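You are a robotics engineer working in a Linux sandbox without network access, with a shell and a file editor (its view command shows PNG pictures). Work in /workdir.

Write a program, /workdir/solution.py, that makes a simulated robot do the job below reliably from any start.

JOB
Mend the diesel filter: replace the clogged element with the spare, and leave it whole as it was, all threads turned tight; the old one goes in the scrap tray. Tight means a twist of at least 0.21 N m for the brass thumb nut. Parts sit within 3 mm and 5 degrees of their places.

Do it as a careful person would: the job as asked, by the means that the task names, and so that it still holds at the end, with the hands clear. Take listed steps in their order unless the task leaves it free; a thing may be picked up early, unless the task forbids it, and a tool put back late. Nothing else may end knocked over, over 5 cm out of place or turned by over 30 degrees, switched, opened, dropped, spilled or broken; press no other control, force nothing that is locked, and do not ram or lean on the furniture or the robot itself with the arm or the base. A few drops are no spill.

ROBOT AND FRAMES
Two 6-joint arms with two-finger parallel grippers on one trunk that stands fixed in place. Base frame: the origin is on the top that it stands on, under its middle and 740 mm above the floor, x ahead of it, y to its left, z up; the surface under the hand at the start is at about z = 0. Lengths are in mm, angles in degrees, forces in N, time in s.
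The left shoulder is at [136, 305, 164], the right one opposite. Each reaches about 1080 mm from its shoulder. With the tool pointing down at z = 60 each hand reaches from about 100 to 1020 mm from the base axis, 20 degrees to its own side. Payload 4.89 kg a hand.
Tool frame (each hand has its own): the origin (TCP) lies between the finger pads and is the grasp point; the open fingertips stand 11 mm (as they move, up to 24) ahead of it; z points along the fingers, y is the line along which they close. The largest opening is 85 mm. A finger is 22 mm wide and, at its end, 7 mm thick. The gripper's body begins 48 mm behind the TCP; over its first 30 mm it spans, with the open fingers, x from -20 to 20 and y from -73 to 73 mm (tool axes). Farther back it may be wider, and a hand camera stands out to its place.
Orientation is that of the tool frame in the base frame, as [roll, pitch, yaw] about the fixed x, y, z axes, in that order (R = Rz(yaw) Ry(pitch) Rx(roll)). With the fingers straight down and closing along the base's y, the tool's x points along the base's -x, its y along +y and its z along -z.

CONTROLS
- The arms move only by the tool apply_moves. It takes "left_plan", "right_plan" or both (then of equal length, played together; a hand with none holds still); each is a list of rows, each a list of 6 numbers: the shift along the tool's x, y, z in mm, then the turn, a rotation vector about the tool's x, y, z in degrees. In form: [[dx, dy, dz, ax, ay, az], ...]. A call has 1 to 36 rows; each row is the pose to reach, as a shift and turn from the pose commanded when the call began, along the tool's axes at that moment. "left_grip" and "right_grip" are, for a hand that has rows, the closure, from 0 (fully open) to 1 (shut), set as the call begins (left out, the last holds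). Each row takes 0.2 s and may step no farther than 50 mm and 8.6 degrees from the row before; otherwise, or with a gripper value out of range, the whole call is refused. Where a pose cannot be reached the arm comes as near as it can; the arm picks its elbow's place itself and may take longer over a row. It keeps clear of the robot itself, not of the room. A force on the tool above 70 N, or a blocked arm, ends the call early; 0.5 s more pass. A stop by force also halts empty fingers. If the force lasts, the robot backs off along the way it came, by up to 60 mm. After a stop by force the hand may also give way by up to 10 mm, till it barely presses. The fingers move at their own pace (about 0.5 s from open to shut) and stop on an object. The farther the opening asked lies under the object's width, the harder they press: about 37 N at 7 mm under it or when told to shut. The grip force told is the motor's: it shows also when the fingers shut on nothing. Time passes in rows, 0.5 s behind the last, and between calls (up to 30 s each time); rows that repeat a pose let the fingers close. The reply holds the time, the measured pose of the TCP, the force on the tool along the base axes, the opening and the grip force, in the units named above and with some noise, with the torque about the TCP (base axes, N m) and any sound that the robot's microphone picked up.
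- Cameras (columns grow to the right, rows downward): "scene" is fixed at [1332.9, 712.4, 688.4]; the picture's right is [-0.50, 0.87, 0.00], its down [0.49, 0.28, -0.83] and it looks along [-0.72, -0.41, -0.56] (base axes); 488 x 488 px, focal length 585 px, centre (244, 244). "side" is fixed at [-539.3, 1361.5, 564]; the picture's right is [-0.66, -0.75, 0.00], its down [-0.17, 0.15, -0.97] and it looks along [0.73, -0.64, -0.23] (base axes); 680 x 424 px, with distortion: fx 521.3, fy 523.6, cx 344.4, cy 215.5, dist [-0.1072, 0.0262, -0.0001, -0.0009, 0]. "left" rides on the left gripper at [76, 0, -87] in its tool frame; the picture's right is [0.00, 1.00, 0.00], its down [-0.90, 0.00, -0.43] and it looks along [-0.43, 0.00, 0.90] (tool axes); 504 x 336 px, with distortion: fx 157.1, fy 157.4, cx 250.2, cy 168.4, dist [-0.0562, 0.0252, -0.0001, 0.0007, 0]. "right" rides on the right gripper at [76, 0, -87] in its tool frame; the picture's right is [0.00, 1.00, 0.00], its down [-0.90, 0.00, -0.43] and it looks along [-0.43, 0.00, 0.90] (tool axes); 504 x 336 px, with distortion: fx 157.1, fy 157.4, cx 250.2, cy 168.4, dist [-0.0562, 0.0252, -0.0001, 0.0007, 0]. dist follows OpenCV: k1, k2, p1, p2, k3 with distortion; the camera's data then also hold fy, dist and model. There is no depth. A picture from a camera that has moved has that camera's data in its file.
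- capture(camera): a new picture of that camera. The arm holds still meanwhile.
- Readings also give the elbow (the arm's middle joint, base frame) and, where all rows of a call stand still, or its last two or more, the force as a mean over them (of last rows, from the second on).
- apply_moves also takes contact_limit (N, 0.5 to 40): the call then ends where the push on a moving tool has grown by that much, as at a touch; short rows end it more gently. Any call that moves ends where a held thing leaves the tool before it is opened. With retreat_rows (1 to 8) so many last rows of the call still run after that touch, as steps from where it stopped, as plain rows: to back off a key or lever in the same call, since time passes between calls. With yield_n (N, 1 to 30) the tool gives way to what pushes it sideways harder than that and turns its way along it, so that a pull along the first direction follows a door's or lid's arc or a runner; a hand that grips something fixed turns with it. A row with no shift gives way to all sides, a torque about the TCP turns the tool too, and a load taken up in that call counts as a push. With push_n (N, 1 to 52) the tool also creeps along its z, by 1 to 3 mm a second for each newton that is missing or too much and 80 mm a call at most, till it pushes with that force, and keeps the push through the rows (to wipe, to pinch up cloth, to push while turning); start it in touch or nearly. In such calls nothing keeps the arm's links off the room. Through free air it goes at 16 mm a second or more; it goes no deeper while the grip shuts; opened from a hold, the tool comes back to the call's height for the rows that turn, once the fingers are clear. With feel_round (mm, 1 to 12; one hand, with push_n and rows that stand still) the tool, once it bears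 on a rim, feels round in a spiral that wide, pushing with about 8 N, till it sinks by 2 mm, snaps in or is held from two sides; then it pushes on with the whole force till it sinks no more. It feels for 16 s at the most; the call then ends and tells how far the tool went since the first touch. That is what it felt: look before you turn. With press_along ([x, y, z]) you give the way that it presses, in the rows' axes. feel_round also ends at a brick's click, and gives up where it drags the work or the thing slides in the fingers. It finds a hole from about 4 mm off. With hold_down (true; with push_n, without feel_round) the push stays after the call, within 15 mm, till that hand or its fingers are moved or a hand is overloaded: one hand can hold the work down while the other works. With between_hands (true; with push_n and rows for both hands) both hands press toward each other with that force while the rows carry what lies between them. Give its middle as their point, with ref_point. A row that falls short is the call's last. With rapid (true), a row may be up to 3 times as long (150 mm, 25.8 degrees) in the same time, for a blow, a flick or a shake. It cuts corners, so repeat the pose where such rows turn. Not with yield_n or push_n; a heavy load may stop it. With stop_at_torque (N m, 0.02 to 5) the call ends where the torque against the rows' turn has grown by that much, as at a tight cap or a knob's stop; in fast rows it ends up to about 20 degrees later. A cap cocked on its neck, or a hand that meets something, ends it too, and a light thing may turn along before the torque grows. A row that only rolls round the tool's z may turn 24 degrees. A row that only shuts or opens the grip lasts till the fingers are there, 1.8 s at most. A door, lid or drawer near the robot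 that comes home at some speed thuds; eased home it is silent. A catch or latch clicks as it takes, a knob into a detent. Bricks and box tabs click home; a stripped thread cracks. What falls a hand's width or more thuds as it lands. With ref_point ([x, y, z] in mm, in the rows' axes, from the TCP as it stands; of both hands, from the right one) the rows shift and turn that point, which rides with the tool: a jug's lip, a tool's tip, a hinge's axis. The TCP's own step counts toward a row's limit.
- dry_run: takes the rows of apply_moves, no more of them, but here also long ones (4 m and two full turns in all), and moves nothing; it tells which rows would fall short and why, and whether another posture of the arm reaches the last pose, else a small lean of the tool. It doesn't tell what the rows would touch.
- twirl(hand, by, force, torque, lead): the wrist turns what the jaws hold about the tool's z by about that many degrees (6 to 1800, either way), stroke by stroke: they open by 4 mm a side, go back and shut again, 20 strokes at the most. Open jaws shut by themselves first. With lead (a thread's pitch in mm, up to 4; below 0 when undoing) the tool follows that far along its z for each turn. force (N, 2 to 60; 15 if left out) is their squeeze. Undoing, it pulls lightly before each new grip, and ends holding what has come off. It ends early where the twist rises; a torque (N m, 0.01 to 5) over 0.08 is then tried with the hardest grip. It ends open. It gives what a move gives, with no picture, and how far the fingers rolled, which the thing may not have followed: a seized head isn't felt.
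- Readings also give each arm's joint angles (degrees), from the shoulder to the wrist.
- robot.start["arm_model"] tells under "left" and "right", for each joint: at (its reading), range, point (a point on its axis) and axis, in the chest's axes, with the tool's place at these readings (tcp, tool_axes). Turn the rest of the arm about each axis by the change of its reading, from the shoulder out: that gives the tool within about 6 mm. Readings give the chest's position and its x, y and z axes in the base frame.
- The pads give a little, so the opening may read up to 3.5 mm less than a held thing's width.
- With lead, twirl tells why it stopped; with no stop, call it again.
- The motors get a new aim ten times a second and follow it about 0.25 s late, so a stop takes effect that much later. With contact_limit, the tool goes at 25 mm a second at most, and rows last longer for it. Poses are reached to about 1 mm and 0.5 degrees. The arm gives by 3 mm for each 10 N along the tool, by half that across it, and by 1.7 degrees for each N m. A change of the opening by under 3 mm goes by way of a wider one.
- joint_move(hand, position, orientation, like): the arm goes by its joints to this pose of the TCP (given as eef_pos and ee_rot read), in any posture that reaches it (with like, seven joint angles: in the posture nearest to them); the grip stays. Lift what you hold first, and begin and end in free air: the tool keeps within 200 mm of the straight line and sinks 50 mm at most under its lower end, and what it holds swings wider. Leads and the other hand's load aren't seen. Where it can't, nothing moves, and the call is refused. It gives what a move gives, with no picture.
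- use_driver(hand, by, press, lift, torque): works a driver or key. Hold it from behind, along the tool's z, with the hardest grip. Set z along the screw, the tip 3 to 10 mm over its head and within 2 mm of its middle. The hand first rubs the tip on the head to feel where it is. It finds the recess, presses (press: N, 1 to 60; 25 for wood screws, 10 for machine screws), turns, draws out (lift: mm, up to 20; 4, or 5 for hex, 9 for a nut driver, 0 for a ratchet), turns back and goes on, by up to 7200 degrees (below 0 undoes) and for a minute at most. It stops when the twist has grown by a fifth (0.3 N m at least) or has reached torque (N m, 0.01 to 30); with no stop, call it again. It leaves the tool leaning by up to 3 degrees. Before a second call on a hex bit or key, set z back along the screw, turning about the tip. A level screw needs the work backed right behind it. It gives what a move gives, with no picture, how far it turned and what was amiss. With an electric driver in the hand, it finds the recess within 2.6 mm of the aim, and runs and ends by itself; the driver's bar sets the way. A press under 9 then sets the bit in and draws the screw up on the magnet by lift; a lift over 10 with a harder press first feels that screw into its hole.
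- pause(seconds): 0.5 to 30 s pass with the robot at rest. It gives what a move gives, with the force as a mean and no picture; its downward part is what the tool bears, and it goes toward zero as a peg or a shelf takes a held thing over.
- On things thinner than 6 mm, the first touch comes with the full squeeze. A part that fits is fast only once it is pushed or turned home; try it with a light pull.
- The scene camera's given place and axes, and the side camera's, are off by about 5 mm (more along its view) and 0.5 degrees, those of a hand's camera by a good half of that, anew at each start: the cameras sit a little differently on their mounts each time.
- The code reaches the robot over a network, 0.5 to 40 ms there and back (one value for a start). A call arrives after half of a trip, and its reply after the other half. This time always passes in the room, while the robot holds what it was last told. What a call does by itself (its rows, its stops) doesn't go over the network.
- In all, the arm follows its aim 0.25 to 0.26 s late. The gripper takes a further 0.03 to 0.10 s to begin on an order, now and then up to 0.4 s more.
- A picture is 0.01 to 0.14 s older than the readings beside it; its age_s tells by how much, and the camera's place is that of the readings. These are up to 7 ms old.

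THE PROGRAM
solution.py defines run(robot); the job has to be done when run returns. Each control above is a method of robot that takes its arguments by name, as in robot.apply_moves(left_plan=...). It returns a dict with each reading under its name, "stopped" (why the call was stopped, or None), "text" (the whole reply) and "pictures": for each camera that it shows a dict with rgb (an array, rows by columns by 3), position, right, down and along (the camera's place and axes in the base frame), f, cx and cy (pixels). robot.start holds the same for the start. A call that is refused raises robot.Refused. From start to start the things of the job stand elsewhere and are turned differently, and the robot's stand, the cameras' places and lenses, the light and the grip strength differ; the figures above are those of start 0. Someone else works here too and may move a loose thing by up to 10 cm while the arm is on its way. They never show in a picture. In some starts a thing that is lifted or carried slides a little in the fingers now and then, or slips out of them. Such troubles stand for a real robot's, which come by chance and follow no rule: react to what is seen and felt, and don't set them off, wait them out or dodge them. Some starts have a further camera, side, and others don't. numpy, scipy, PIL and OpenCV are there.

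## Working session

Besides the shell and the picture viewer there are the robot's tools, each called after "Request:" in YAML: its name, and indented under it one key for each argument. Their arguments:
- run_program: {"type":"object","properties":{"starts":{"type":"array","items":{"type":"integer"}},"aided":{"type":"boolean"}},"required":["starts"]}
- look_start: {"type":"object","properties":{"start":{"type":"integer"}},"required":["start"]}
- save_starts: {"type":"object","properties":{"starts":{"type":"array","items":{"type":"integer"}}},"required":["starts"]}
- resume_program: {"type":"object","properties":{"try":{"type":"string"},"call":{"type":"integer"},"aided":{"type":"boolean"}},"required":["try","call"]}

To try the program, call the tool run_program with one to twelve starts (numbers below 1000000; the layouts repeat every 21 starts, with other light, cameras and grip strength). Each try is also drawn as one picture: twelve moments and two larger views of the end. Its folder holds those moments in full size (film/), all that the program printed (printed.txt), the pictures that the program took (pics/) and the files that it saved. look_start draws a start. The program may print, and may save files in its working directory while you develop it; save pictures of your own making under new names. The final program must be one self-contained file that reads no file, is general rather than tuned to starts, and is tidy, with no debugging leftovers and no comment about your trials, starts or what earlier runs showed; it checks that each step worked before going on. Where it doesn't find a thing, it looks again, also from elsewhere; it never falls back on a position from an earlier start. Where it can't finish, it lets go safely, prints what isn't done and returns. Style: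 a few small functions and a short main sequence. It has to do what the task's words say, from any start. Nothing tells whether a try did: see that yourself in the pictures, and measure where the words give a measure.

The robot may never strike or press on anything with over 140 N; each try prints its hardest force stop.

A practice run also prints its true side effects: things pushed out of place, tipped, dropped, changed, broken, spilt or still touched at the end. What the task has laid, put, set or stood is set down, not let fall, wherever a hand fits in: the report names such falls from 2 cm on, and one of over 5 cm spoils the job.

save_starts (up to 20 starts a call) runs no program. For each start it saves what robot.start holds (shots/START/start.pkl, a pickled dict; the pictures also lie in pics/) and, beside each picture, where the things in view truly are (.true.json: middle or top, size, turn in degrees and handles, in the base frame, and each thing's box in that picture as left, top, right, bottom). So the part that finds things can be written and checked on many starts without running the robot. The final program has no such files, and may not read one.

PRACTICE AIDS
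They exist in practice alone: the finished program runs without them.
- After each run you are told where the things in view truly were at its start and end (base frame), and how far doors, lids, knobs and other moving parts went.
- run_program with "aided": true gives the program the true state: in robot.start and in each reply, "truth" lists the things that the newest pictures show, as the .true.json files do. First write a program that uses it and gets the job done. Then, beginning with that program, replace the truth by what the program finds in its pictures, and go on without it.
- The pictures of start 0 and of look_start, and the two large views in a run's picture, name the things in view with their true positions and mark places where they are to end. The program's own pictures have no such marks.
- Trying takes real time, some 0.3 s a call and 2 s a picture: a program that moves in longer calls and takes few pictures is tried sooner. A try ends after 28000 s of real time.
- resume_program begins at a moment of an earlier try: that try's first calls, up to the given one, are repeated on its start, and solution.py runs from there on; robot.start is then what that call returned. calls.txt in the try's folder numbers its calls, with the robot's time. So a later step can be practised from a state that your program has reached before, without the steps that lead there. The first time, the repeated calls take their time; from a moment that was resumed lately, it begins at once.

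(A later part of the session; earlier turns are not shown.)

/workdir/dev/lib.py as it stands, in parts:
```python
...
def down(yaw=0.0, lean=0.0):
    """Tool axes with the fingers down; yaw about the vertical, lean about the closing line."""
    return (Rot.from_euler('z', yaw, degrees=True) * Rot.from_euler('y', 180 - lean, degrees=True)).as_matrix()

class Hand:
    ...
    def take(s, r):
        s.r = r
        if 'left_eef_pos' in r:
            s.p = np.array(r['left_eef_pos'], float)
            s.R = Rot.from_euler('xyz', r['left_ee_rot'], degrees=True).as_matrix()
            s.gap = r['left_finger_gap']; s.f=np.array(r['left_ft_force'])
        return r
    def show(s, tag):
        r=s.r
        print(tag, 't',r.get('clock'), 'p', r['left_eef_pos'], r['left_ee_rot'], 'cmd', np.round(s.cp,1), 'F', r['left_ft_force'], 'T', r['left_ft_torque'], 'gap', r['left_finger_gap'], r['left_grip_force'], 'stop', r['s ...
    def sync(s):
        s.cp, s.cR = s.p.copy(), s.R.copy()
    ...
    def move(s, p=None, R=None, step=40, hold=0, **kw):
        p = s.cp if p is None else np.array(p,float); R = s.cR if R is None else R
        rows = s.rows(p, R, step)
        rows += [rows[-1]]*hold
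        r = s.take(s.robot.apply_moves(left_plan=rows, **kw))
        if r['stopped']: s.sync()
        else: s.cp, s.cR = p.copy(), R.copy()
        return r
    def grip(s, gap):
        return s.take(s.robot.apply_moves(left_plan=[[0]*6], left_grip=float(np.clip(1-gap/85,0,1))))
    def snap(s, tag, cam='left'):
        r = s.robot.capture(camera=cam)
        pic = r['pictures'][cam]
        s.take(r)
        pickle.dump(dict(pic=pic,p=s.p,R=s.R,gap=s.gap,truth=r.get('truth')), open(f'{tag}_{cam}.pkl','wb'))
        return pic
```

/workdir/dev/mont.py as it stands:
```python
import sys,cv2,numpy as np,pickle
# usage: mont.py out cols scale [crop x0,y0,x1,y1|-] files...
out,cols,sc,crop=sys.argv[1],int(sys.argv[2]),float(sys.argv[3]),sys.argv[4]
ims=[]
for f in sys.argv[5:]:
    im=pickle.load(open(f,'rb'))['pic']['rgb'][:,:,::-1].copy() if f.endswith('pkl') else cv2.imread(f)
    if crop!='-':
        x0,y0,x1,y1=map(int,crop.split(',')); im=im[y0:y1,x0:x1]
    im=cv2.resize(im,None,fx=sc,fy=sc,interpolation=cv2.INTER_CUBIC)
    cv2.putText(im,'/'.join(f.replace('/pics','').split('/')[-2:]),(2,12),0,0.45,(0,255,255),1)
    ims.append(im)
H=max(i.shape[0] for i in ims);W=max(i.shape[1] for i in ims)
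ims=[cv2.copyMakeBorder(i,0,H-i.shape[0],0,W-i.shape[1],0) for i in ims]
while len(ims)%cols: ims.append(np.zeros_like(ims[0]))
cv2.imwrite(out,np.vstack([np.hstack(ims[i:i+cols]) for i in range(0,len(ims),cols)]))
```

View /workdir/pics/z.png

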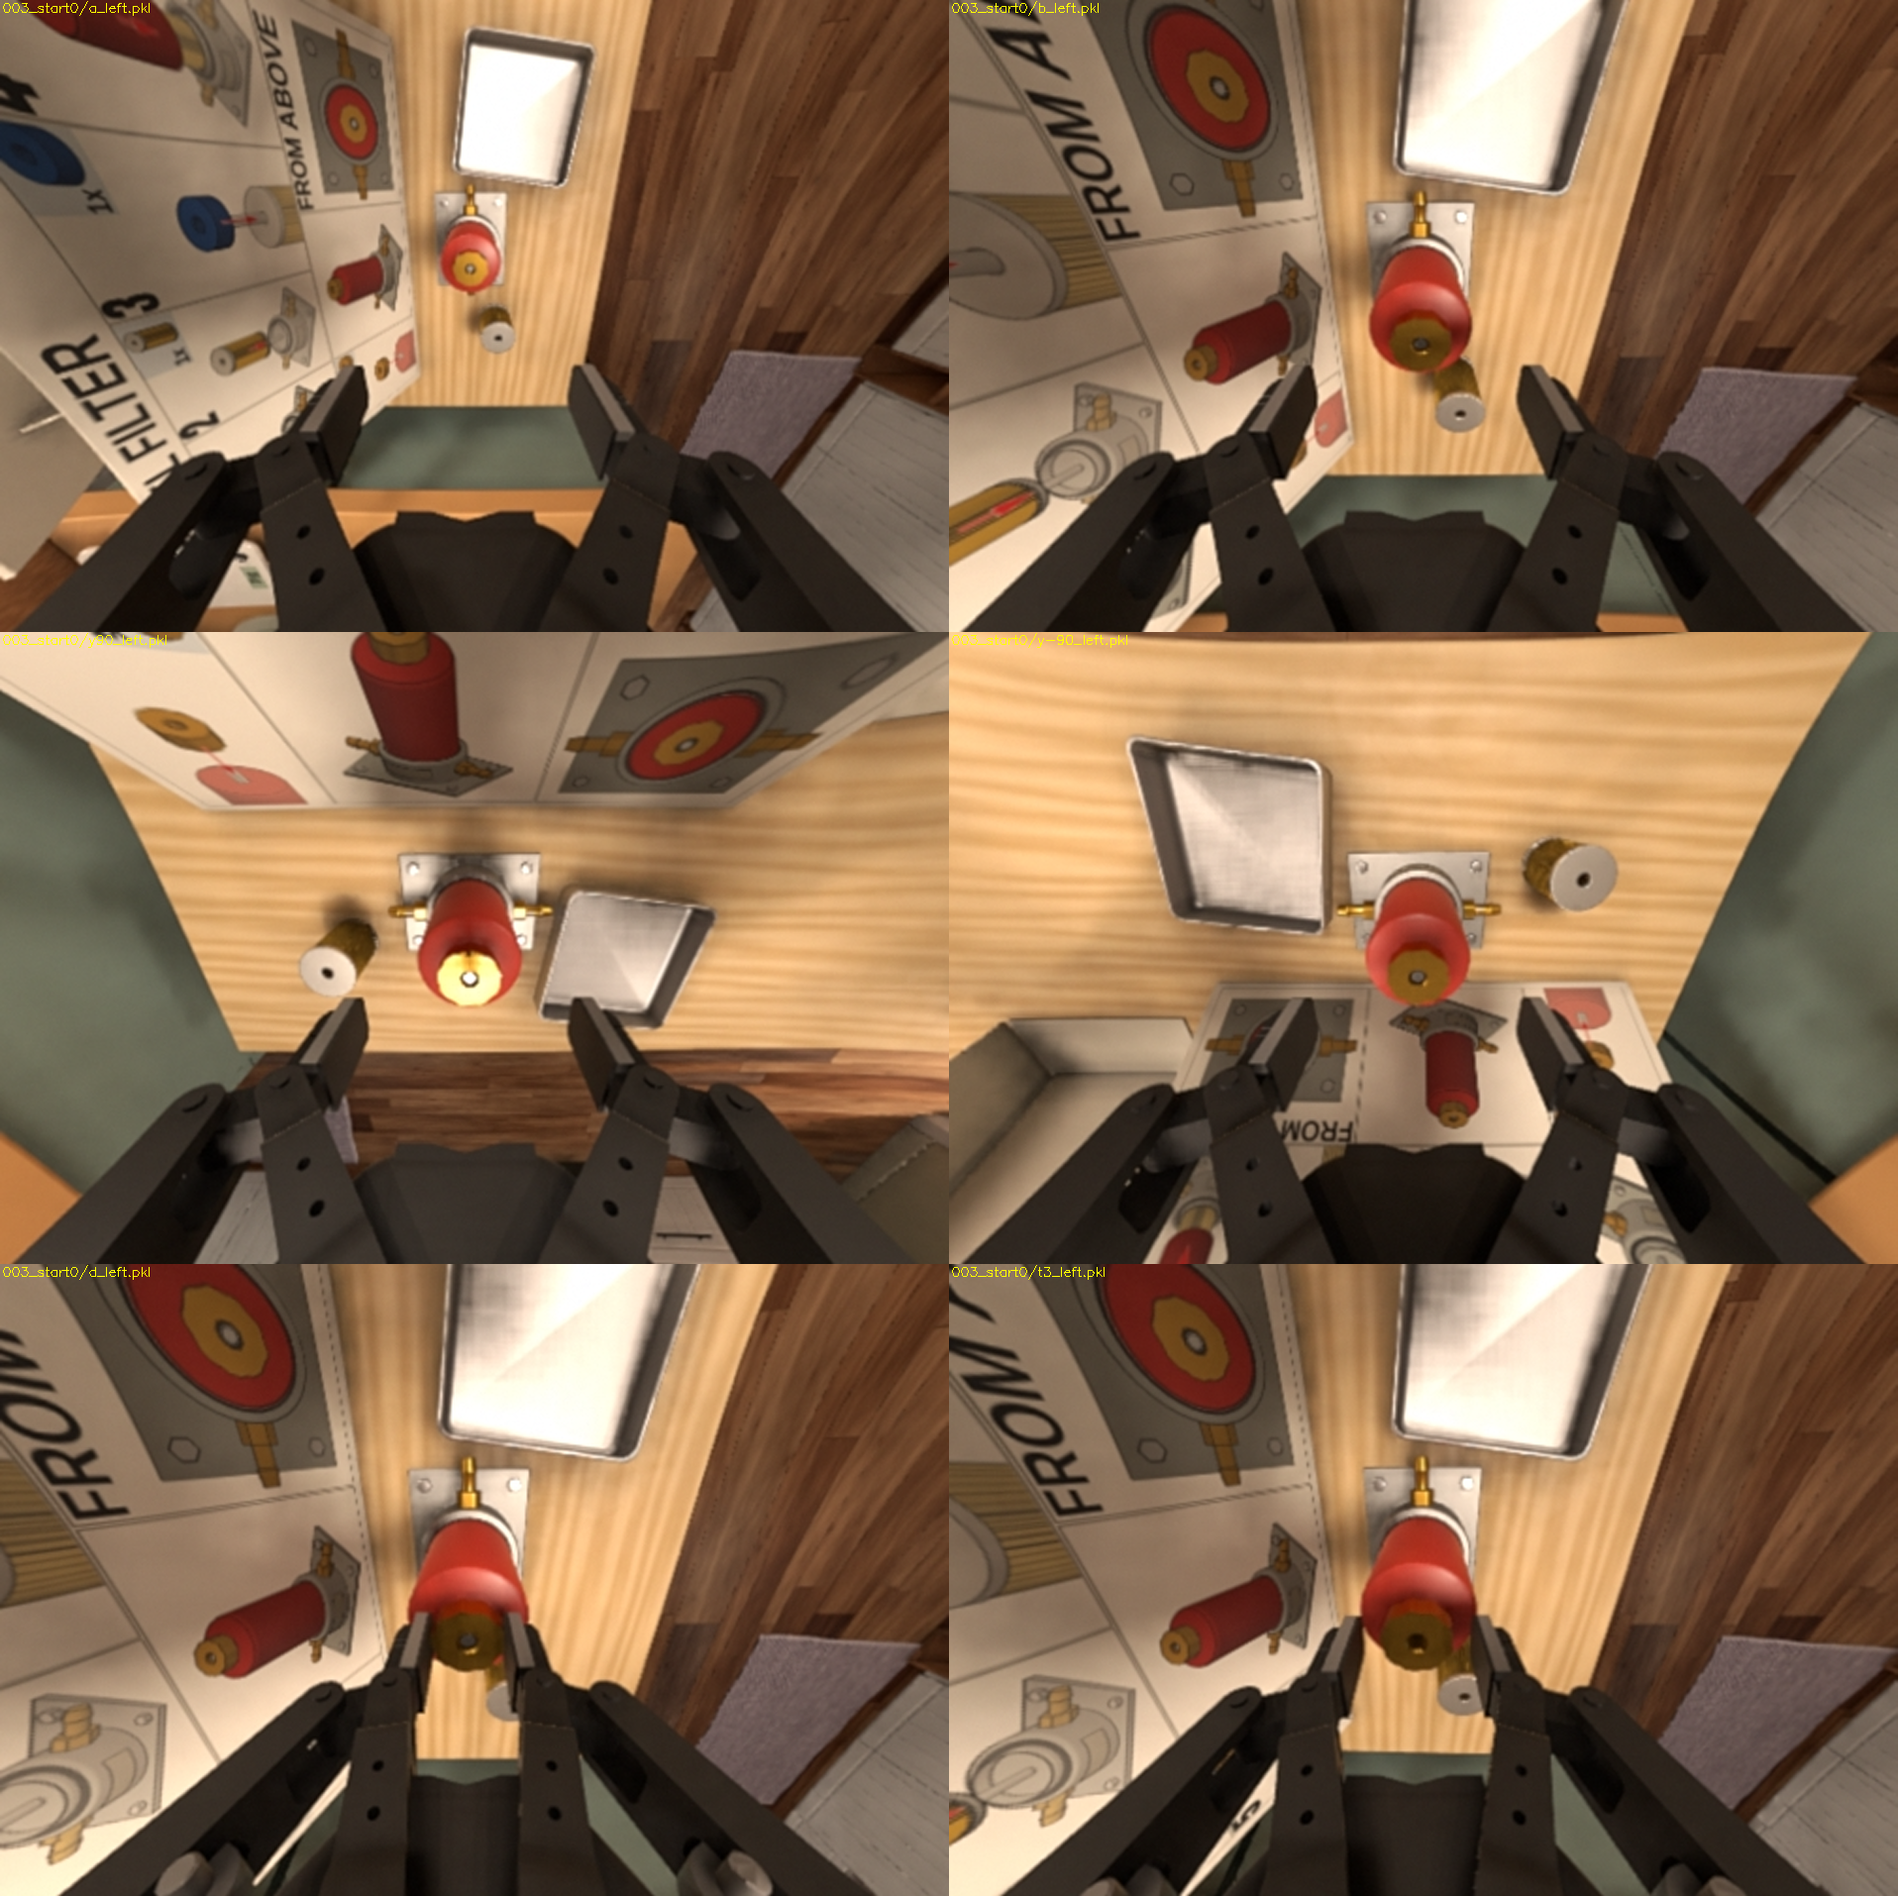

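```bash
cd /workdir; cat > dev/e2.py <<'EOF'
def brief(r):
    print('   ',' | '.join(l for l in r['text'].split('\n') if not l.startswith(('right','chest','left_elbow','left_joint','left_eef','left_ee_','left_ft','clock','left_finger','left_grip'))))
def truth(r):
    for t in r.get('truth',{}).get('things',[]) if isinstance(r.get('truth'),dict) else (r.get('truth') or []):
        if not any(w in t['name'] for w in ('cabin','model','fuse','roof','leaflet','nutcr')): print('     T',{k:v for k,v in t.items() if k!='box'})
EOF
cat > dev/e3.py <<'EOF'
def run(robot):
    h=Hand(robot)
    h.move([830,320,149],down(0),hold=2); h.show('at')
    for i in range(4):
        r=h.take(robot.twirl(hand='left',by=-720,force=20,lead=-1.25,torque=0.6)); brief(r); h.show('tw'); h.snap(f't{i}'); truth(h.r)
        if h.gap<36: break
EOF
cat dev/lib.py dev/e2.py dev/e3.py > solution.py
```

```text
(no output)
```

Request:
resume_program:
  try: "003_start0"
  call: 33
  aided: true

```text
start 0: the program ran to its end; ended at 352 s after 7 calls; force stops 0; side effects: diesel nut is still touched; picture: runs/004_start0/film.png
truly, at the start (base frame, mm): spare middle [940.0, 355.0, 32.0], turned 54.0 degrees; filter cover middle [830.0, 320.0, 76.0], turned -180.0 degrees; brass thumb nut middle [830.0, 320.0, 124.0], turned -180.0 degrees; scrap tray top [694.0, 372.0, 4.0], turned -7.0 degrees; model boat leaflet middle [469.0, -20.0, 133.0], turned -90.0 degrees; cabin roof middle [322.0, -20.0, 21.0], turned -90.0 degrees; model hull middle [205.0, -20.0, 26.0], turned -90.0 degrees; red cabin middle [290.0, 280.0, 21.0], turned -90.0 degrees; blue cabin middle [290.0, 390.0, 17.0], turned -90.0 degrees
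truly, at the end (base frame, mm): spare middle [940.0, 355.0, 32.0], turned 54.0 degrees; filter cover middle [830.0, 320.0, 76.0], turned -180.0 degrees; brass thumb nut middle [830.0, 320.0, 131.0], turned 152.0 degrees; scrap tray top [694.0, 372.0, 4.0], turned -7.0 degrees; diesel filter leaflet middle [831.0, 143.0, 133.0], turned 180.0 degrees; scrap tray middle [694.0, 372.0, 15.0], turned 173.0 degrees; model boat leaflet middle [469.0, -20.0, 133.0], turned -90.0 degrees; cabin roof middle [322.0, -20.0, 21.0], turned -90.0 degrees; model hull middle [205.0, -20.0, 26.0], turned -90.0 degrees; fuse box leaflet middle [820.0, -81.0, 133.0], turned 0.0 degrees; nutcracker middle [1270.0, 260.0, 196.0], turned 180.0 degrees; red cabin middle [290.0, 280.0, 21.0], turned -90.0 degrees
top_z': [0.0, 64.0]}
     T {'name': 'filter cover', 'centre': [830.0, 320.0, 76.0], 'size': [59.0, 59.0, 81.0], 'yaw': -180.0, 'tilt': 0, 'foot_top_z': [35.0, 116.0]}
     T {'name': 'brass thumb nut', 'centre': [830.0, 320.0, 131.0], 'size': [32.0, 32.0, 15.0], 'yaw': 179.0, 'tilt': 0, 'foot_top_z': [124.0, 139.0]}
     T {'name': 'scrap tray', 'top': [694.0, 372.0, 4.0], 'size': [116.0, 116.0], 'yaw': -7.0}
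     T {'name': 'scrap tray', 'centre': [694.0, 372.0, 15.0], 'size': [130.0, 130.0, 30.0], 'yaw': 173.0, 'tilt': 0, 'foot_top_z': [0.0, 30.0]}
    left_mean force: [-0.11, -0.05, 0.0] | fingers rolled: -690.0 | strokes: 7
tw t 293.6 p [829.8, 320.2, 158.1] [179.7, 0.5, -31.3] cmd [830. 320. 149.] F [0.3, 0.7, 0.8] T [0.01, -0.04, -0.02] gap 48.1 0.2 stop None q [-2.5, 41.8, 0.0, 59.9, 101.1, 90.1, 146.2] []
     T {'name': 'spare', 'centre': [940.0, 355.0, 32.0], 'size': [44.0, 44.0, 64.0], 'yaw': 54.0, 'tilt': 0, 'foot_top_z': [0.0, 64.0]}
     T {'name': 'filter cover', 'centre': [830.0, 320.0, 76.0], 'size': [59.0, 59.0, 81.0], 'yaw': -180.0, 'tilt': 0, 'foot_top_z': [35.0, 116.0]}
     T {'name': 'brass thumb nut', 'centre': [830.0, 320.0, 131.0], 'size': [32.0, 32.0, 15.0], 'yaw': 152.0, 'tilt': 0, 'foot_top_z': [124.0, 139.0]}
     T {'name': 'scrap tray', 'top': [694.0, 372.0, 4.0], 'size': [116.0, 116.0], 'yaw': -7.0}
     T {'name': 'scrap tray', 'centre': [694.0, 372.0, 15.0], 'size': [130.0, 130.0, 30.0], 'yaw': 173.0, 'tilt': 0, 'foot_top_z': [0.0, 30.0]}
    left_mean force: [-1.64, 0.02, 4.85] | fingers rolled: -360.0 | strokes: 5 | stopped: the grip shut on nothing
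tw t 351.6 p [830.2, 320.6, 162.3] [-179.2, -0.3, 147.5] cmd [830. 320. 149.] F [-0.6, -0.8, 0.7] T [-0.04, -0.01, 0.02] gap 0.0 25.6 stop the grip shut on nothing q [-2.7, 41.7, 0.0, 59.4, 100.4, 89.6, -35.2] []
     T {'name': 'spare', 'centre': [940.0, 355.0, 32.0], 'size': [44.0, 44.0, 64.0], 'yaw': 54.0, 'tilt': 0, 'foot_top_z': [0.0, 64.0]}
     T {'name': 'filter cover', 'centre': [830.0, 320.0, 76.0], 'size': [59.0, 59.0, 81.0], 'yaw': -180.0, 'tilt': 0, 'foot_top_z': [35.0, 116.0]}
     T {'name': 'brass thumb nut', 'centre': [830.0, 320.0, 131.0], 'size': [32.0, 32.0, 15.0], 'yaw': 152.0, 'tilt': 0, 'foot_top_z': [124.0, 139.0]}
     T {'name': 'scrap tray', 'top': [694.0, 372.0, 4.0], 'size': [116.0, 116.0], 'yaw': -7.0}
     T {'name': 'scrap tray', 'centre': [694.0, 372.0, 15.0], 'size': [130.0, 130.0, 30.0], 'yaw': 173.0, 'tilt': 0, 'foot_top_z': [0.0, 30.0]}
```

```bash
cd /workdir; cut -c1-300 runs/004_start0/printed.txt; cat runs/004_start0/calls.txt | tail; R=runs/004_start0; python3 dev/mont.py pics/z.png 3 3 150,100,350,280 $R/t*_left.pkl
```

```text
at t 165.0 p [829.8, 320.2, 148.9] [-180.0, 0.2, -179.8] cmd [830. 320. 149.] F [-0.4, 0.7, 0.3] T [0.0, 0.02, 0.03] gap 48.1 0.1 stop None q [-2.6, 41.6, 0.0, 61.8, 103.7, 90.0, -2.4] []
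    left_mean force: [0.0, 0.0, 0.02] | fingers rolled: -720.0 | strokes: 6
tw t 228.2 p [830.0, 320.0, 151.7] [179.7, 0.1, 180.0] cmd [830. 320. 149.] F [-0.3, 0.0, 0.1] T [-0.03, 0.0, -0.03] gap 48.1 0.0 stop None q [-2.4, 41.7, 0.0, 61.3, 103.1, 90.3, -2.4] []
     T {'name': 'spare', 'centre': [940.0, 355.0, 32.0], 'size': [44.0, 44.0, 64.0], 'yaw': 54.0, 'tilt': 0, 'foot_top_z': [0.0, 64.0]}
     T {'name': 'filter cover', 'centre': [830.0, 320.0, 76.0], 'size': [59.0, 59.0, 81.0], 'yaw': -180.0, 'tilt': 0, 'foot_top_z': [35.0, 116.0]}
     T {'name': 'brass thumb nut', 'centre': [830.0, 320.0, 131.0], 'size': [32.0, 32.0, 15.0], 'yaw': 179.0, 'tilt': 0, 'foot_top_z': [124.0, 139.0]}
     T {'name': 'scrap tray', 'top': [694.0, 372.0, 4.0], 'size': [116.0, 116.0], 'yaw': -7.0}
     T {'name': 'scrap tray', 'centre': [694.0, 372.0, 15.0], 'size': [130.0, 130.0, 30.0], 'yaw': 173.0, 'tilt': 0, 'foot_top_z': [0.0, 30.0]}
    left_mean force: [-0.11, -0.05, 0.0] | fingers rolled: -690.0 | strokes: 7
tw t 293.6 p [829.8, 320.2, 158.1] [179.7, 0.5, -31.3] cmd [830. 320. 149.] F [0.3, 0.7, 0.8] T [0.01, -0.04, -0.02] gap 48.1 0.2 stop None q [-2.5, 41.8, 0.0, 59.9, 101.1, 90.1, 146.2] []
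     T {'name': 'spare', 'centre': [940.0, 355.0, 32.0], 'size': [44.0, 44.0, 64.0], 'yaw': 54.0, 'tilt': 0, 'foot_top_z': [0.0, 64.0]}
     T {'name': 'filter cover', 'centre': [830.0, 320.0, 76.0], 'size': [59.0, 59.0, 81.0], 'yaw': -180.0, 'tilt': 0, 'foot_top_z': [35.0, 116.0]}
     T {'name': 'brass thumb nut', 'centre': [830.0, 320.0, 131.0], 'size': [32.0, 32.0, 15.0], 'yaw': 152.0, 'tilt': 0, 'foot_top_z': [124.0, 139.0]}
     T {'name': 'scrap tray', 'top': [694.0, 372.0, 4.0], 'size': [116.0, 116.0], 'yaw': -7.0}
     T {'name': 'scrap tray', 'centre': [694.0, 372.0, 15.0], 'size': [130.0, 130.0, 30.0], 'yaw': 173.0, 'tilt': 0, 'foot_top_z': [0.0, 30.0]}
    left_mean force: [-1.64, 0.02, 4.85] | fingers rolled: -360.0 | strokes: 5 | stopped: the grip shut on nothing
tw t 351.6 p [830.2, 320.6, 162.3] [-179.2, -0.3, 147.5] cmd [830. 320. 149.] F [-0.6, -0.8, 0.7] T [-0.04, -0.01, 0.02] gap 0.0 25.6 stop the grip shut on nothing q [-2.7, 41.7, 0.0, 59.4, 100.4, 89.6, -35.2] []
     T {'name': 'spare', 'centre': [940.0, 355.0, 32.0], 'size': [44.0, 44.0, 64.0], 'yaw': 54.0, 'tilt': 0, 'foot_top_z': [0.0, 64.0]}
     T {'name': 'filter cover', 'centre': [830.0, 320.0, 76.0], 'size': [59.0, 59.0, 81.0], 'yaw': -180.0, 'tilt': 0, 'foot_top_z': [35.0, 116.0]}
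     T {'name': 'brass thumb nut', 'centre': [830.0, 320.0, 131.0], 'size': [32.0, 32.0, 15.0], 'yaw': 152.0, 'tilt': 0, 'foot_top_z': [124.0, 139.0]}
     T {'name': 'scrap tray', 'top': [694.0, 372.0, 4.0], 'size': [116.0, 116.0], 'yaw': -7.0}
     T {'name': 'scrap tray', 'centre': [694.0, 372.0, 15.0], 'size': [130.0, 130.0, 30.0], 'yaw': 173.0, 'tilt': 0, 'foot_top_z': [0.0, 30.0]}
31 127.5 s twirl
32 127.5 s capture
33 163.9 s twirl
34 165.0 s apply_moves
35 228.2 s twirl
36 228.2 s capture
37 293.6 s twirl
38 293.6 s capture
39 351.6 s twirl
40 351.6 s capture
```

View /workdir/pics/z.png

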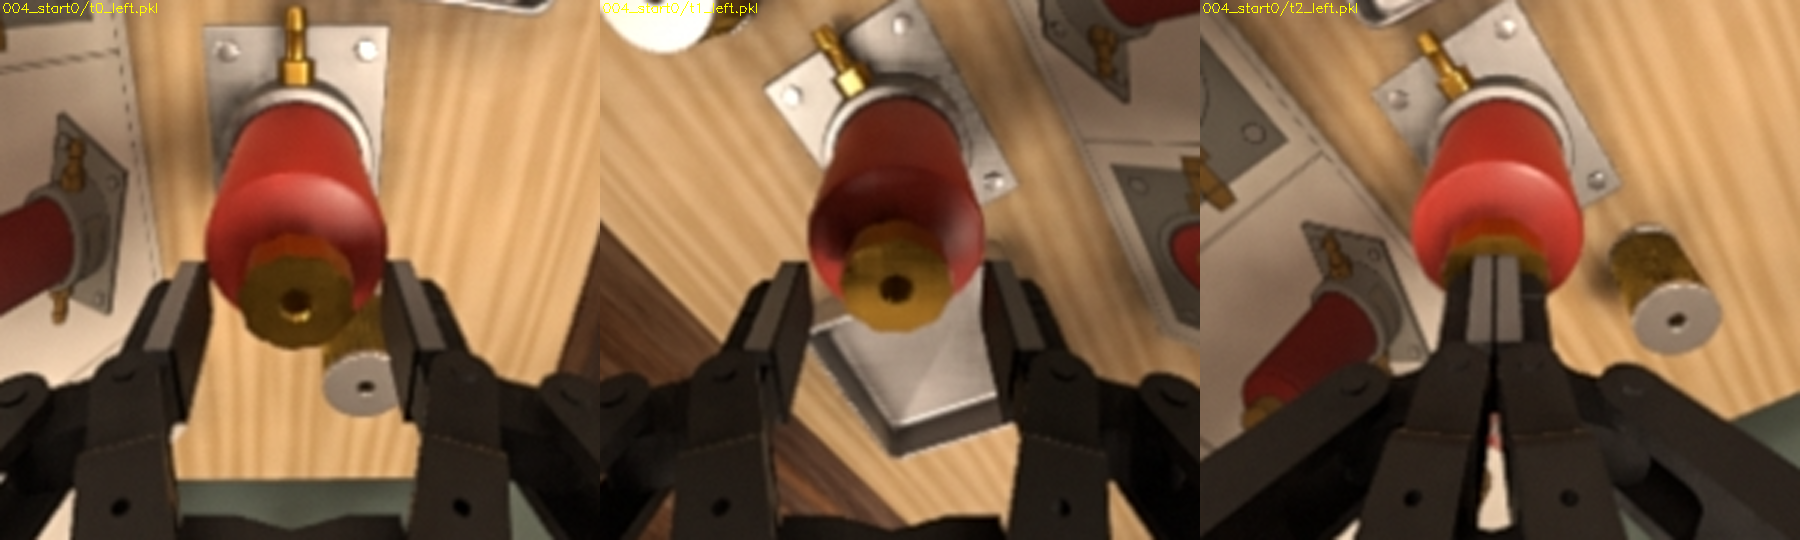

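```bash
cd /workdir; cat >> dev/lib.py <<'EOF'
    def roll(s, deg, dz=0, per=22, hold=0, **kw):
        n=int(np.ceil(abs(deg)/per))
        rows=[[0,0,dz*k/n,0,0,deg*k/n] for k in range(1,n+1)]; rows+=[rows[-1]]*hold
        r=s.take(s.robot.apply_moves(left_plan=rows,**kw))
        if r['stopped']: s.sync()
        else:
            s.cp=s.cp+s.cR[:,2]*dz; s.cR=s.cR@Rot.from_euler('z',deg,degrees=True).as_matrix()
        return r
EOF
cat > dev/e3.py <<'EOF'
def run(robot):
    h=Hand(robot)
    h.move([830,320,149],down(0),hold=2); h.show('at')
    h.grip(26); h.show('grip')
    for i in range(6):
        for k in range(1,5):
            r=h.move([830,320,149+k],hold=3); h.show('pull'); brief(r)
            if r['left_mean force'][2]<-4: break
        else: break
        h.move([830,320,149.5],hold=1)
        h.roll(-20); h.show('roll')
    h.snap('n0'); truth(h.r)
    r=h.move([830,320,175],step=5,contact_limit=8); h.show('up'); brief(r)
    h.snap('n1'); truth(h.r); h.snap('n1','scene')
    h.move([830,320,200],down(0)); h.snap('n2'); truth(h.r)
    h.move([750,440,200]); h.move([790,450,60]); h.show('over')
    r=h.move([790,450,15],step=3,contact_limit=4); h.show('touch'); brief(r)
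    h.grip(45); h.show('open'); h.snap('n3'); truth(h.r)
    h.move([790,450,80]); h.snap('n4'); truth(h.r)
    h.move([790,450,200],left_grip=0.0); h.move([830,320,200]); h.snap('c0');
    h.move([830,320,160],hold=2); h.snap('c1'); truth(h.r)
    h.move([830,320,110],step=10,hold=2); h.show('cover'); h.snap('c2')
    h.grip(54); h.show('grip'); h.snap('c3')
    r=h.move([830,320,125],step=3,contact_limit=20); h.show('lift'); brief(r); h.snap('c4'); truth(h.r)
    if not r['stopped']:
        r=h.move([830,320,225],step=10,hold=3); h.show('lift'); brief(r); h.snap('c5'); truth(h.r); h.snap('c5','scene'); truth(h.r)
EOF
cat dev/lib.py dev/e2.py dev/e3.py > solution.py
```

```text
(no output)
```

Request:
resume_program:
  try: "004_start0"
  call: 35
  aided: true

```text
start 0: the program ran to its end; ended at 262 s after 36 calls; force stops 0; side effects: diesel cover is still touched; picture: runs/005_start0/film.png
truly, at the start (base frame, mm): spare middle [940.0, 355.0, 32.0], turned 54.0 degrees; filter cover middle [830.0, 320.0, 76.0], turned -180.0 degrees; brass thumb nut middle [830.0, 320.0, 124.0], turned -180.0 degrees; scrap tray top [694.0, 372.0, 4.0], turned -7.0 degrees; model boat leaflet middle [469.0, -20.0, 133.0], turned -90.0 degrees; cabin roof middle [322.0, -20.0, 21.0], turned -90.0 degrees; model hull middle [205.0, -20.0, 26.0], turned -90.0 degrees; red cabin middle [290.0, 280.0, 21.0], turned -90.0 degrees; blue cabin middle [290.0, 390.0, 17.0], turned -90.0 degrees
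truly, at the end (base frame, mm): spare middle [940.0, 355.0, 32.0], turned 54.0 degrees; pressure ring middle [830.0, 320.0, 105.0], turned 180.0 degrees; filter cover middle [829.0, 320.0, 190.0], turned 180.0 degrees; brass thumb nut middle [789.0, 450.0, 8.0], turned 174.0 degrees; clogged element middle [830.0, 320.0, 67.0], turned 180.0 degrees; scrap tray top [694.0, 372.0, 4.0], turned -7.0 degrees; diesel filter leaflet middle [831.0, 143.0, 133.0], turned 180.0 degrees; scrap tray middle [694.0, 372.0, 15.0], turned 173.0 degrees; model boat leaflet middle [469.0, -20.0, 133.0], turned -90.0 degrees; cabin roof middle [322.0, -20.0, 21.0], turned -90.0 degrees; model hull middle [205.0, -20.0, 26.0], turned -90.0 degrees; fuse box leaflet middle [820.0, -81.0, 133.0], turned 0.0 degrees; red cabin middle [290.0, 280.0, 21.0], turned -90.0 degrees; nutcracker middle [1270.0, 260.0, 196.0], turned 180.0 degrees
, 'foot_top_z': [50.0, 132.0]}
     T {'name': 'brass thumb nut', 'centre': [789.0, 450.0, 8.0], 'size': [32.0, 32.0, 15.0], 'yaw': 174.0, 'tilt': 0, 'foot_top_z': [0.0, 15.0]}
     T {'name': 'scrap tray', 'top': [694.0, 372.0, 4.0], 'size': [116.0, 116.0], 'yaw': -7.0}
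     T {'name': 'scrap tray', 'centre': [694.0, 372.0, 15.0], 'size': [130.0, 130.0, 30.0], 'yaw': 173.0, 'tilt': 0, 'foot_top_z': [0.0, 30.0]}
lift t 261.6 p [828.9, 320.0, 224.2] [-180.0, -0.2, -179.7] cmd [830. 320. 225.] F [0.4, 0.8, -0.4] T [-0.04, 0.0, -0.01] gap 58.8 21.5 stop None q [-2.5, 40.0, 0.0, 53.4, 93.2, 90.0, -2.2] []
    left_mean force: [-0.07, -0.04, -1.31] | left joints allow a turn about the tool's z of: [170.0, -170.0]
     T {'name': 'spare', 'centre': [940.0, 355.0, 32.0], 'size': [44.0, 44.0, 64.0], 'yaw': 54.0, 'tilt': 0, 'foot_top_z': [0.0, 64.0]}
     T {'name': 'filter cover', 'centre': [829.0, 320.0, 190.0], 'size': [59.0, 59.0, 81.0], 'yaw': 180.0, 'tilt': 0, 'foot_top_z': [150.0, 231.0]}
     T {'name': 'brass thumb nut', 'centre': [789.0, 450.0, 8.0], 'size': [32.0, 32.0, 15.0], 'yaw': 174.0, 'tilt': 0, 'foot_top_z': [0.0, 15.0]}
     T {'name': 'clogged element', 'centre': [830.0, 320.0, 67.0], 'size': [44.0, 44.0, 64.0], 'yaw': 180.0, 'tilt': 0, 'foot_top_z': [35.0, 99.0]}
     T {'name': 'scrap tray', 'top': [694.0, 372.0, 4.0], 'size': [116.0, 116.0], 'yaw': -7.0}
     T {'name': 'scrap tray', 'centre': [694.0, 372.0, 15.0], 'size': [130.0, 130.0, 30.0], 'yaw': 173.0, 'tilt': 0, 'foot_top_z': [0.0, 30.0]}
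     T {'name': 'spare', 'centre': [940.0, 355.0, 32.0], 'size': [44.0, 44.0, 64.0], 'yaw': 54.0, 'tilt': 0, 'foot_top_z': [0.0, 64.0]}
     T {'name': 'pressure ring', 'centre': [830.0, 320.0, 105.0], 'size': [34.0, 32.0, 12.0], 'yaw': 180.0, 'tilt': 0, 'foot_top_z': [99.0, 111.0]}
     T {'name': 'filter cover', 'centre': [829.0, 320.0, 190.0], 'size': [59.0, 59.0, 81.0], 'yaw': 180.0, 'tilt': 0, 'foot_top_z': [150.0, 231.0]}
     T {'name': 'brass thumb nut', 'centre': [789.0, 450.0, 8.0], 'size': [32.0, 32.0, 15.0], 'yaw': 174.0, 'tilt': 0, 'foot_top_z': [0.0, 15.0]}
     T {'name': 'clogged element', 'centre': [830.0, 320.0, 67.0], 'size': [44.0, 44.0, 64.0], 'yaw': 180.0, 'tilt': 0, 'foot_top_z': [35.0, 99.0]}
     T {'name': 'scrap tray', 'top': [694.0, 372.0, 4.0], 'size': [116.0, 116.0], 'yaw': -7.0}
     T {'name': 'scrap tray', 'centre': [694.0, 372.0, 15.0], 'size': [130.0, 130.0, 30.0], 'yaw': 173.0, 'tilt': 0, 'foot_top_z': [0.0, 30.0]}
```

```bash
cd /workdir; grep -v "scrap tray\|'spare'" runs/005_start0/printed.txt | cut -c1-220; R=runs/005_start0; python3 dev/mont.py pics/z.png 4 2 130,60,370,290 $R/n[0-4]_left.pkl $R/c[0-5]_left.pkl; python3 dev/mont.py pics/z2.png 2 4 100,180,300,460 $R/*scene.pkl
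```

```text
at t 229.3 p [830.4, 319.9, 148.8] [179.7, 0.1, 180.0] cmd [830. 320. 149.] F [-0.6, -0.3, 0.1] T [-0.02, -0.01, 0.03] gap 48.1 0.0 stop None q [-2.4, 41.8, 0.0, 61.5, 103.5, 90.3, -2.4] []
grip t 230.8 p [830.4, 319.9, 149.0] [179.7, 0.1, 180.0] cmd [830. 320. 149.] F [0.7, 0.4, 0.4] T [-0.02, 0.01, 0.01] gap 32.0 22.0 stop None q [-2.4, 41.8, 0.0, 61.5, 103.5, 90.3, -2.4] []
pull t 232.1 p [830.4, 319.9, 149.0] [179.7, 0.1, 180.0] cmd [830. 320. 150.] F [0.1, 0.4, -5.2] T [-0.02, -0.02, 0.01] gap 32.0 21.3 stop None q [-2.4, 41.8, 0.0, 61.5, 103.4, 90.3, -2.4] []
    left_mean force: [0.63, -0.16, -4.8] | left joints allow a turn about the tool's z of: [170.0, -170.0]
roll t 233.7 p [830.4, 319.8, 150.0] [-179.8, 0.3, -160.0] cmd [830.  320.  149.5] F [-1.1, 0.3, -0.6] T [0.01, -0.02, 0.02] gap 32.0 21.8 stop None q [-2.6, 41.6, 0.0, 61.7, 103.7, 89.9, 17.5] []
pull t 235.0 p [830.3, 319.6, 149.9] [-180.0, 0.3, -160.0] cmd [830. 320. 150.] F [0.0, -0.7, -0.6] T [-0.01, -0.03, 0.0] gap 32.0 22.1 stop None q [-2.5, 41.7, 0.0, 61.5, 103.5, 90.1, 17.5] []
    left_mean force: [0.02, -0.44, -0.15] | left joints allow a turn about the tool's z of: [190.0, -150.0]
pull t 236.3 p [830.4, 319.8, 150.5] [-180.0, 0.3, -160.0] cmd [830. 320. 151.] F [0.5, 0.5, -0.5] T [0.01, -0.01, -0.01] gap 32.0 21.4 stop None q [-2.5, 41.7, 0.0, 61.5, 103.4, 90.1, 17.5] []
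    left_mean force: [-0.14, 0.0, -0.06] | left joints allow a turn about the tool's z of: [190.0, -150.0]
pull t 237.6 p [830.5, 319.9, 152.3] [-180.0, 0.3, -160.0] cmd [830. 320. 152.] F [0.3, -0.4, -0.5] T [0.0, 0.02, 0.01] gap 32.0 21.9 stop None q [-2.5, 41.6, 0.0, 61.3, 103.2, 90.1, 17.5] []
    left_mean force: [0.17, -0.14, -0.54] | left joints allow a turn about the tool's z of: [190.0, -150.0]
pull t 238.9 p [830.4, 319.8, 153.8] [-180.0, 0.3, -160.0] cmd [830. 320. 153.] F [-0.2, 0.1, -1.4] T [0.02, 0.0, 0.0] gap 32.0 21.6 stop None q [-2.5, 41.6, 0.0, 61.2, 103.0, 90.1, 17.5] []
    left_mean force: [0.26, -0.12, -0.97] | left joints allow a turn about the tool's z of: [190.0, -150.0]
     T {'name': 'filter cover', 'centre': [830.0, 320.0, 76.0], 'size': [59.0, 59.0, 81.0], 'yaw': -180.0, 'tilt': 0, 'foot_top_z': [35.0, 116.0]}
     T {'name': 'brass thumb nut', 'centre': [830.0, 320.0, 136.0], 'size': [32.0, 32.0, 15.0], 'yaw': -161.0, 'tilt': 0, 'foot_top_z': [128.0, 144.0]}
up t 240.5 p [830.5, 319.8, 174.5] [-180.0, 0.3, -160.0] cmd [830. 320. 175.] F [0.8, 0.6, -0.8] T [0.02, -0.03, 0.03] gap 32.0 21.6 stop None q [-2.5, 40.9, 0.0, 59.2, 100.4, 90.1, 17.5] []
    left joints allow a turn about the tool's z of: [190.0, -150.0]
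     T {'name': 'filter cover', 'centre': [830.0, 320.0, 76.0], 'size': [59.0, 59.0, 81.0], 'yaw': -180.0, 'tilt': 0, 'foot_top_z': [35.0, 116.0]}
     T {'name': 'brass thumb nut', 'centre': [830.0, 320.0, 157.0], 'size': [32.0, 32.0, 15.0], 'yaw': -161.0, 'tilt': 0, 'foot_top_z': [149.0, 164.0]}
     T {'name': 'filter cover', 'centre': [830.0, 320.0, 76.0], 'size': [59.0, 59.0, 81.0], 'yaw': -180.0, 'tilt': 0, 'foot_top_z': [35.0, 116.0]}
     T {'name': 'brass thumb nut', 'centre': [830.0, 321.0, 183.0], 'size': [32.0, 32.0, 15.0], 'yaw': 179.0, 'tilt': 1, 'foot_top_z': [175.0, 191.0]}
over t 244.4 p [789.0, 451.0, 60.1] [-179.9, -0.1, -179.7] cmd [790. 450.  60.] F [0.1, -0.9, -1.0] T [0.04, -0.03, 0.01] gap 31.6 21.5 stop None q [-13.0, 40.0, 0.0, 78.5, 118.4, 89.9, -12.8] []
touch t 247.6 p [789.3, 450.0, 25.9] [-179.9, -0.2, -179.7] cmd [789.3 450.   25.9] F [-0.4, -0.7, 0.2] T [0.04, -0.03, 0.0] gap 31.6 20.9 stop stopped in row 13 (left hand): the force on the tool changed by as much as w
    left joints allow a turn about the tool's z of: [160.0, -180.0] | stopped in row 13 (left hand): the force on the tool changed by as much as was asked; the commanded pose now lies on the row's line, as far along as t
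open t 248.5 p [789.3, 450.0, 25.9] [-179.9, -0.2, -179.7] cmd [789.3 450.   25.9] F [0.6, 0.7, 0.8] T [0.0, -0.02, -0.01] gap 45.3 0.0 stop None q [-13.0, 42.4, 0.0, 79.9, 122.1, 89.9, -12.7] []
     T {'name': 'filter cover', 'centre': [830.0, 320.0, 76.0], 'size': [59.0, 59.0, 81.0], 'yaw': -180.0, 'tilt': 0, 'foot_top_z': [35.0, 116.0]}
     T {'name': 'brass thumb nut', 'centre': [789.0, 450.0, 8.0], 'size': [32.0, 32.0, 15.0], 'yaw': 174.0, 'tilt': 0, 'foot_top_z': [0.0, 15.0]}
     T {'name': 'filter cover', 'centre': [830.0, 320.0, 76.0], 'size': [59.0, 59.0, 81.0], 'yaw': -180.0, 'tilt': 0, 'foot_top_z': [35.0, 116.0]}
     T {'name': 'brass thumb nut', 'centre': [789.0, 450.0, 8.0], 'size': [32.0, 32.0, 15.0], 'yaw': 174.0, 'tilt': 0, 'foot_top_z': [0.0, 15.0]}
     T {'name': 'filter cover', 'centre': [830.0, 320.0, 76.0], 'size': [59.0, 59.0, 81.0], 'yaw': -180.0, 'tilt': 0, 'foot_top_z': [35.0, 116.0]}
     T {'name': 'brass thumb nut', 'centre': [789.0, 450.0, 8.0], 'size': [32.0, 32.0, 15.0], 'yaw': 174.0, 'tilt': 0, 'foot_top_z': [0.0, 15.0]}
cover t 255.6 p [829.9, 319.4, 109.2] [-179.9, -0.2, -179.7] cmd [830. 320. 110.] F [-0.6, 0.6, 0.2] T [-0.02, -0.03, -0.02] gap 85.1 0.1 stop None q [-2.5, 43.4, 0.0, 64.5, 107.8, 89.9, -2.2] []
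grip t 256.6 p [829.9, 319.4, 109.5] [-180.0, -0.1, -179.7] cmd [830. 320. 110.] F [-0.4, 0.5, 0.9] T [0.03, 0.01, -0.01] gap 58.8 20.9 stop None q [-2.5, 43.4, 0.0, 64.5, 107.8, 90.0, -2.2] []
lift t 258.3 p [829.6, 320.5, 125.0] [-180.0, -0.1, -179.7] cmd [830. 320. 125.] F [0.1, -1.1, -1.1] T [0.0, -0.04, -0.01] gap 58.8 21.1 stop None q [-2.6, 42.7, 0.0, 63.4, 106.0, 90.0, -2.3] []
    left joints allow a turn about the tool's z of: [170.0, -170.0]
     T {'name': 'filter cover', 'centre': [830.0, 320.0, 91.0], 'size': [59.0, 59.0, 81.0], 'yaw': 180.0, 'tilt': 0, 'foot_top_z': [50.0, 132.0]}
     T {'name': 'brass thumb nut', 'centre': [789.0, 450.0, 8.0], 'size': [32.0, 32.0, 15.0], 'yaw': 174.0, 'tilt': 0, 'foot_top_z': [0.0, 15.0]}
lift t 261.6 p [828.9, 320.0, 224.2] [-180.0, -0.2, -179.7] cmd [830. 320. 225.] F [0.4, 0.8, -0.4] T [-0.04, 0.0, -0.01] gap 58.8 21.5 stop None q [-2.5, 40.0, 0.0, 53.4, 93.2, 90.0, -2.2] []
    left_mean force: [-0.07, -0.04, -1.31] | left joints allow a turn about the tool's z of: [170.0, -170.0]
     T {'name': 'filter cover', 'centre': [829.0, 320.0, 190.0], 'size': [59.0, 59.0, 81.0], 'yaw': 180.0, 'tilt': 0, 'foot_top_z': [150.0, 231.0]}
     T {'name': 'brass thumb nut', 'centre': [789.0, 450.0, 8.0], 'size': [32.0, 32.0, 15.0], 'yaw': 174.0, 'tilt': 0, 'foot_top_z': [0.0, 15.0]}
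     T {'name': 'clogged element', 'centre': [830.0, 320.0, 67.0], 'size': [44.0, 44.0, 64.0], 'yaw': 180.0, 'tilt': 0, 'foot_top_z': [35.0, 99.0]}
     T {'name': 'pressure ring', 'centre': [830.0, 320.0, 105.0], 'size': [34.0, 32.0, 12.0], 'yaw': 180.0, 'tilt': 0, 'foot_top_z': [99.0, 111.0]}
     T {'name': 'filter cover', 'centre': [829.0, 320.0, 190.0], 'size': [59.0, 59.0, 81.0], 'yaw': 180.0, 'tilt': 0, 'foot_top_z': [150.0, 231.0]}
     T {'name': 'brass thumb nut', 'centre': [789.0, 450.0, 8.0], 'size': [32.0, 32.0, 15.0], 'yaw': 174.0, 'tilt': 0, 'foot_top_z': [0.0, 15.0]}
     T {'name': 'clogged element', 'centre': [830.0, 320.0, 67.0], 'size': [44.0, 44.0, 64.0], 'yaw': 180.0, 'tilt': 0, 'foot_top_z': [35.0, 99.0]}
```

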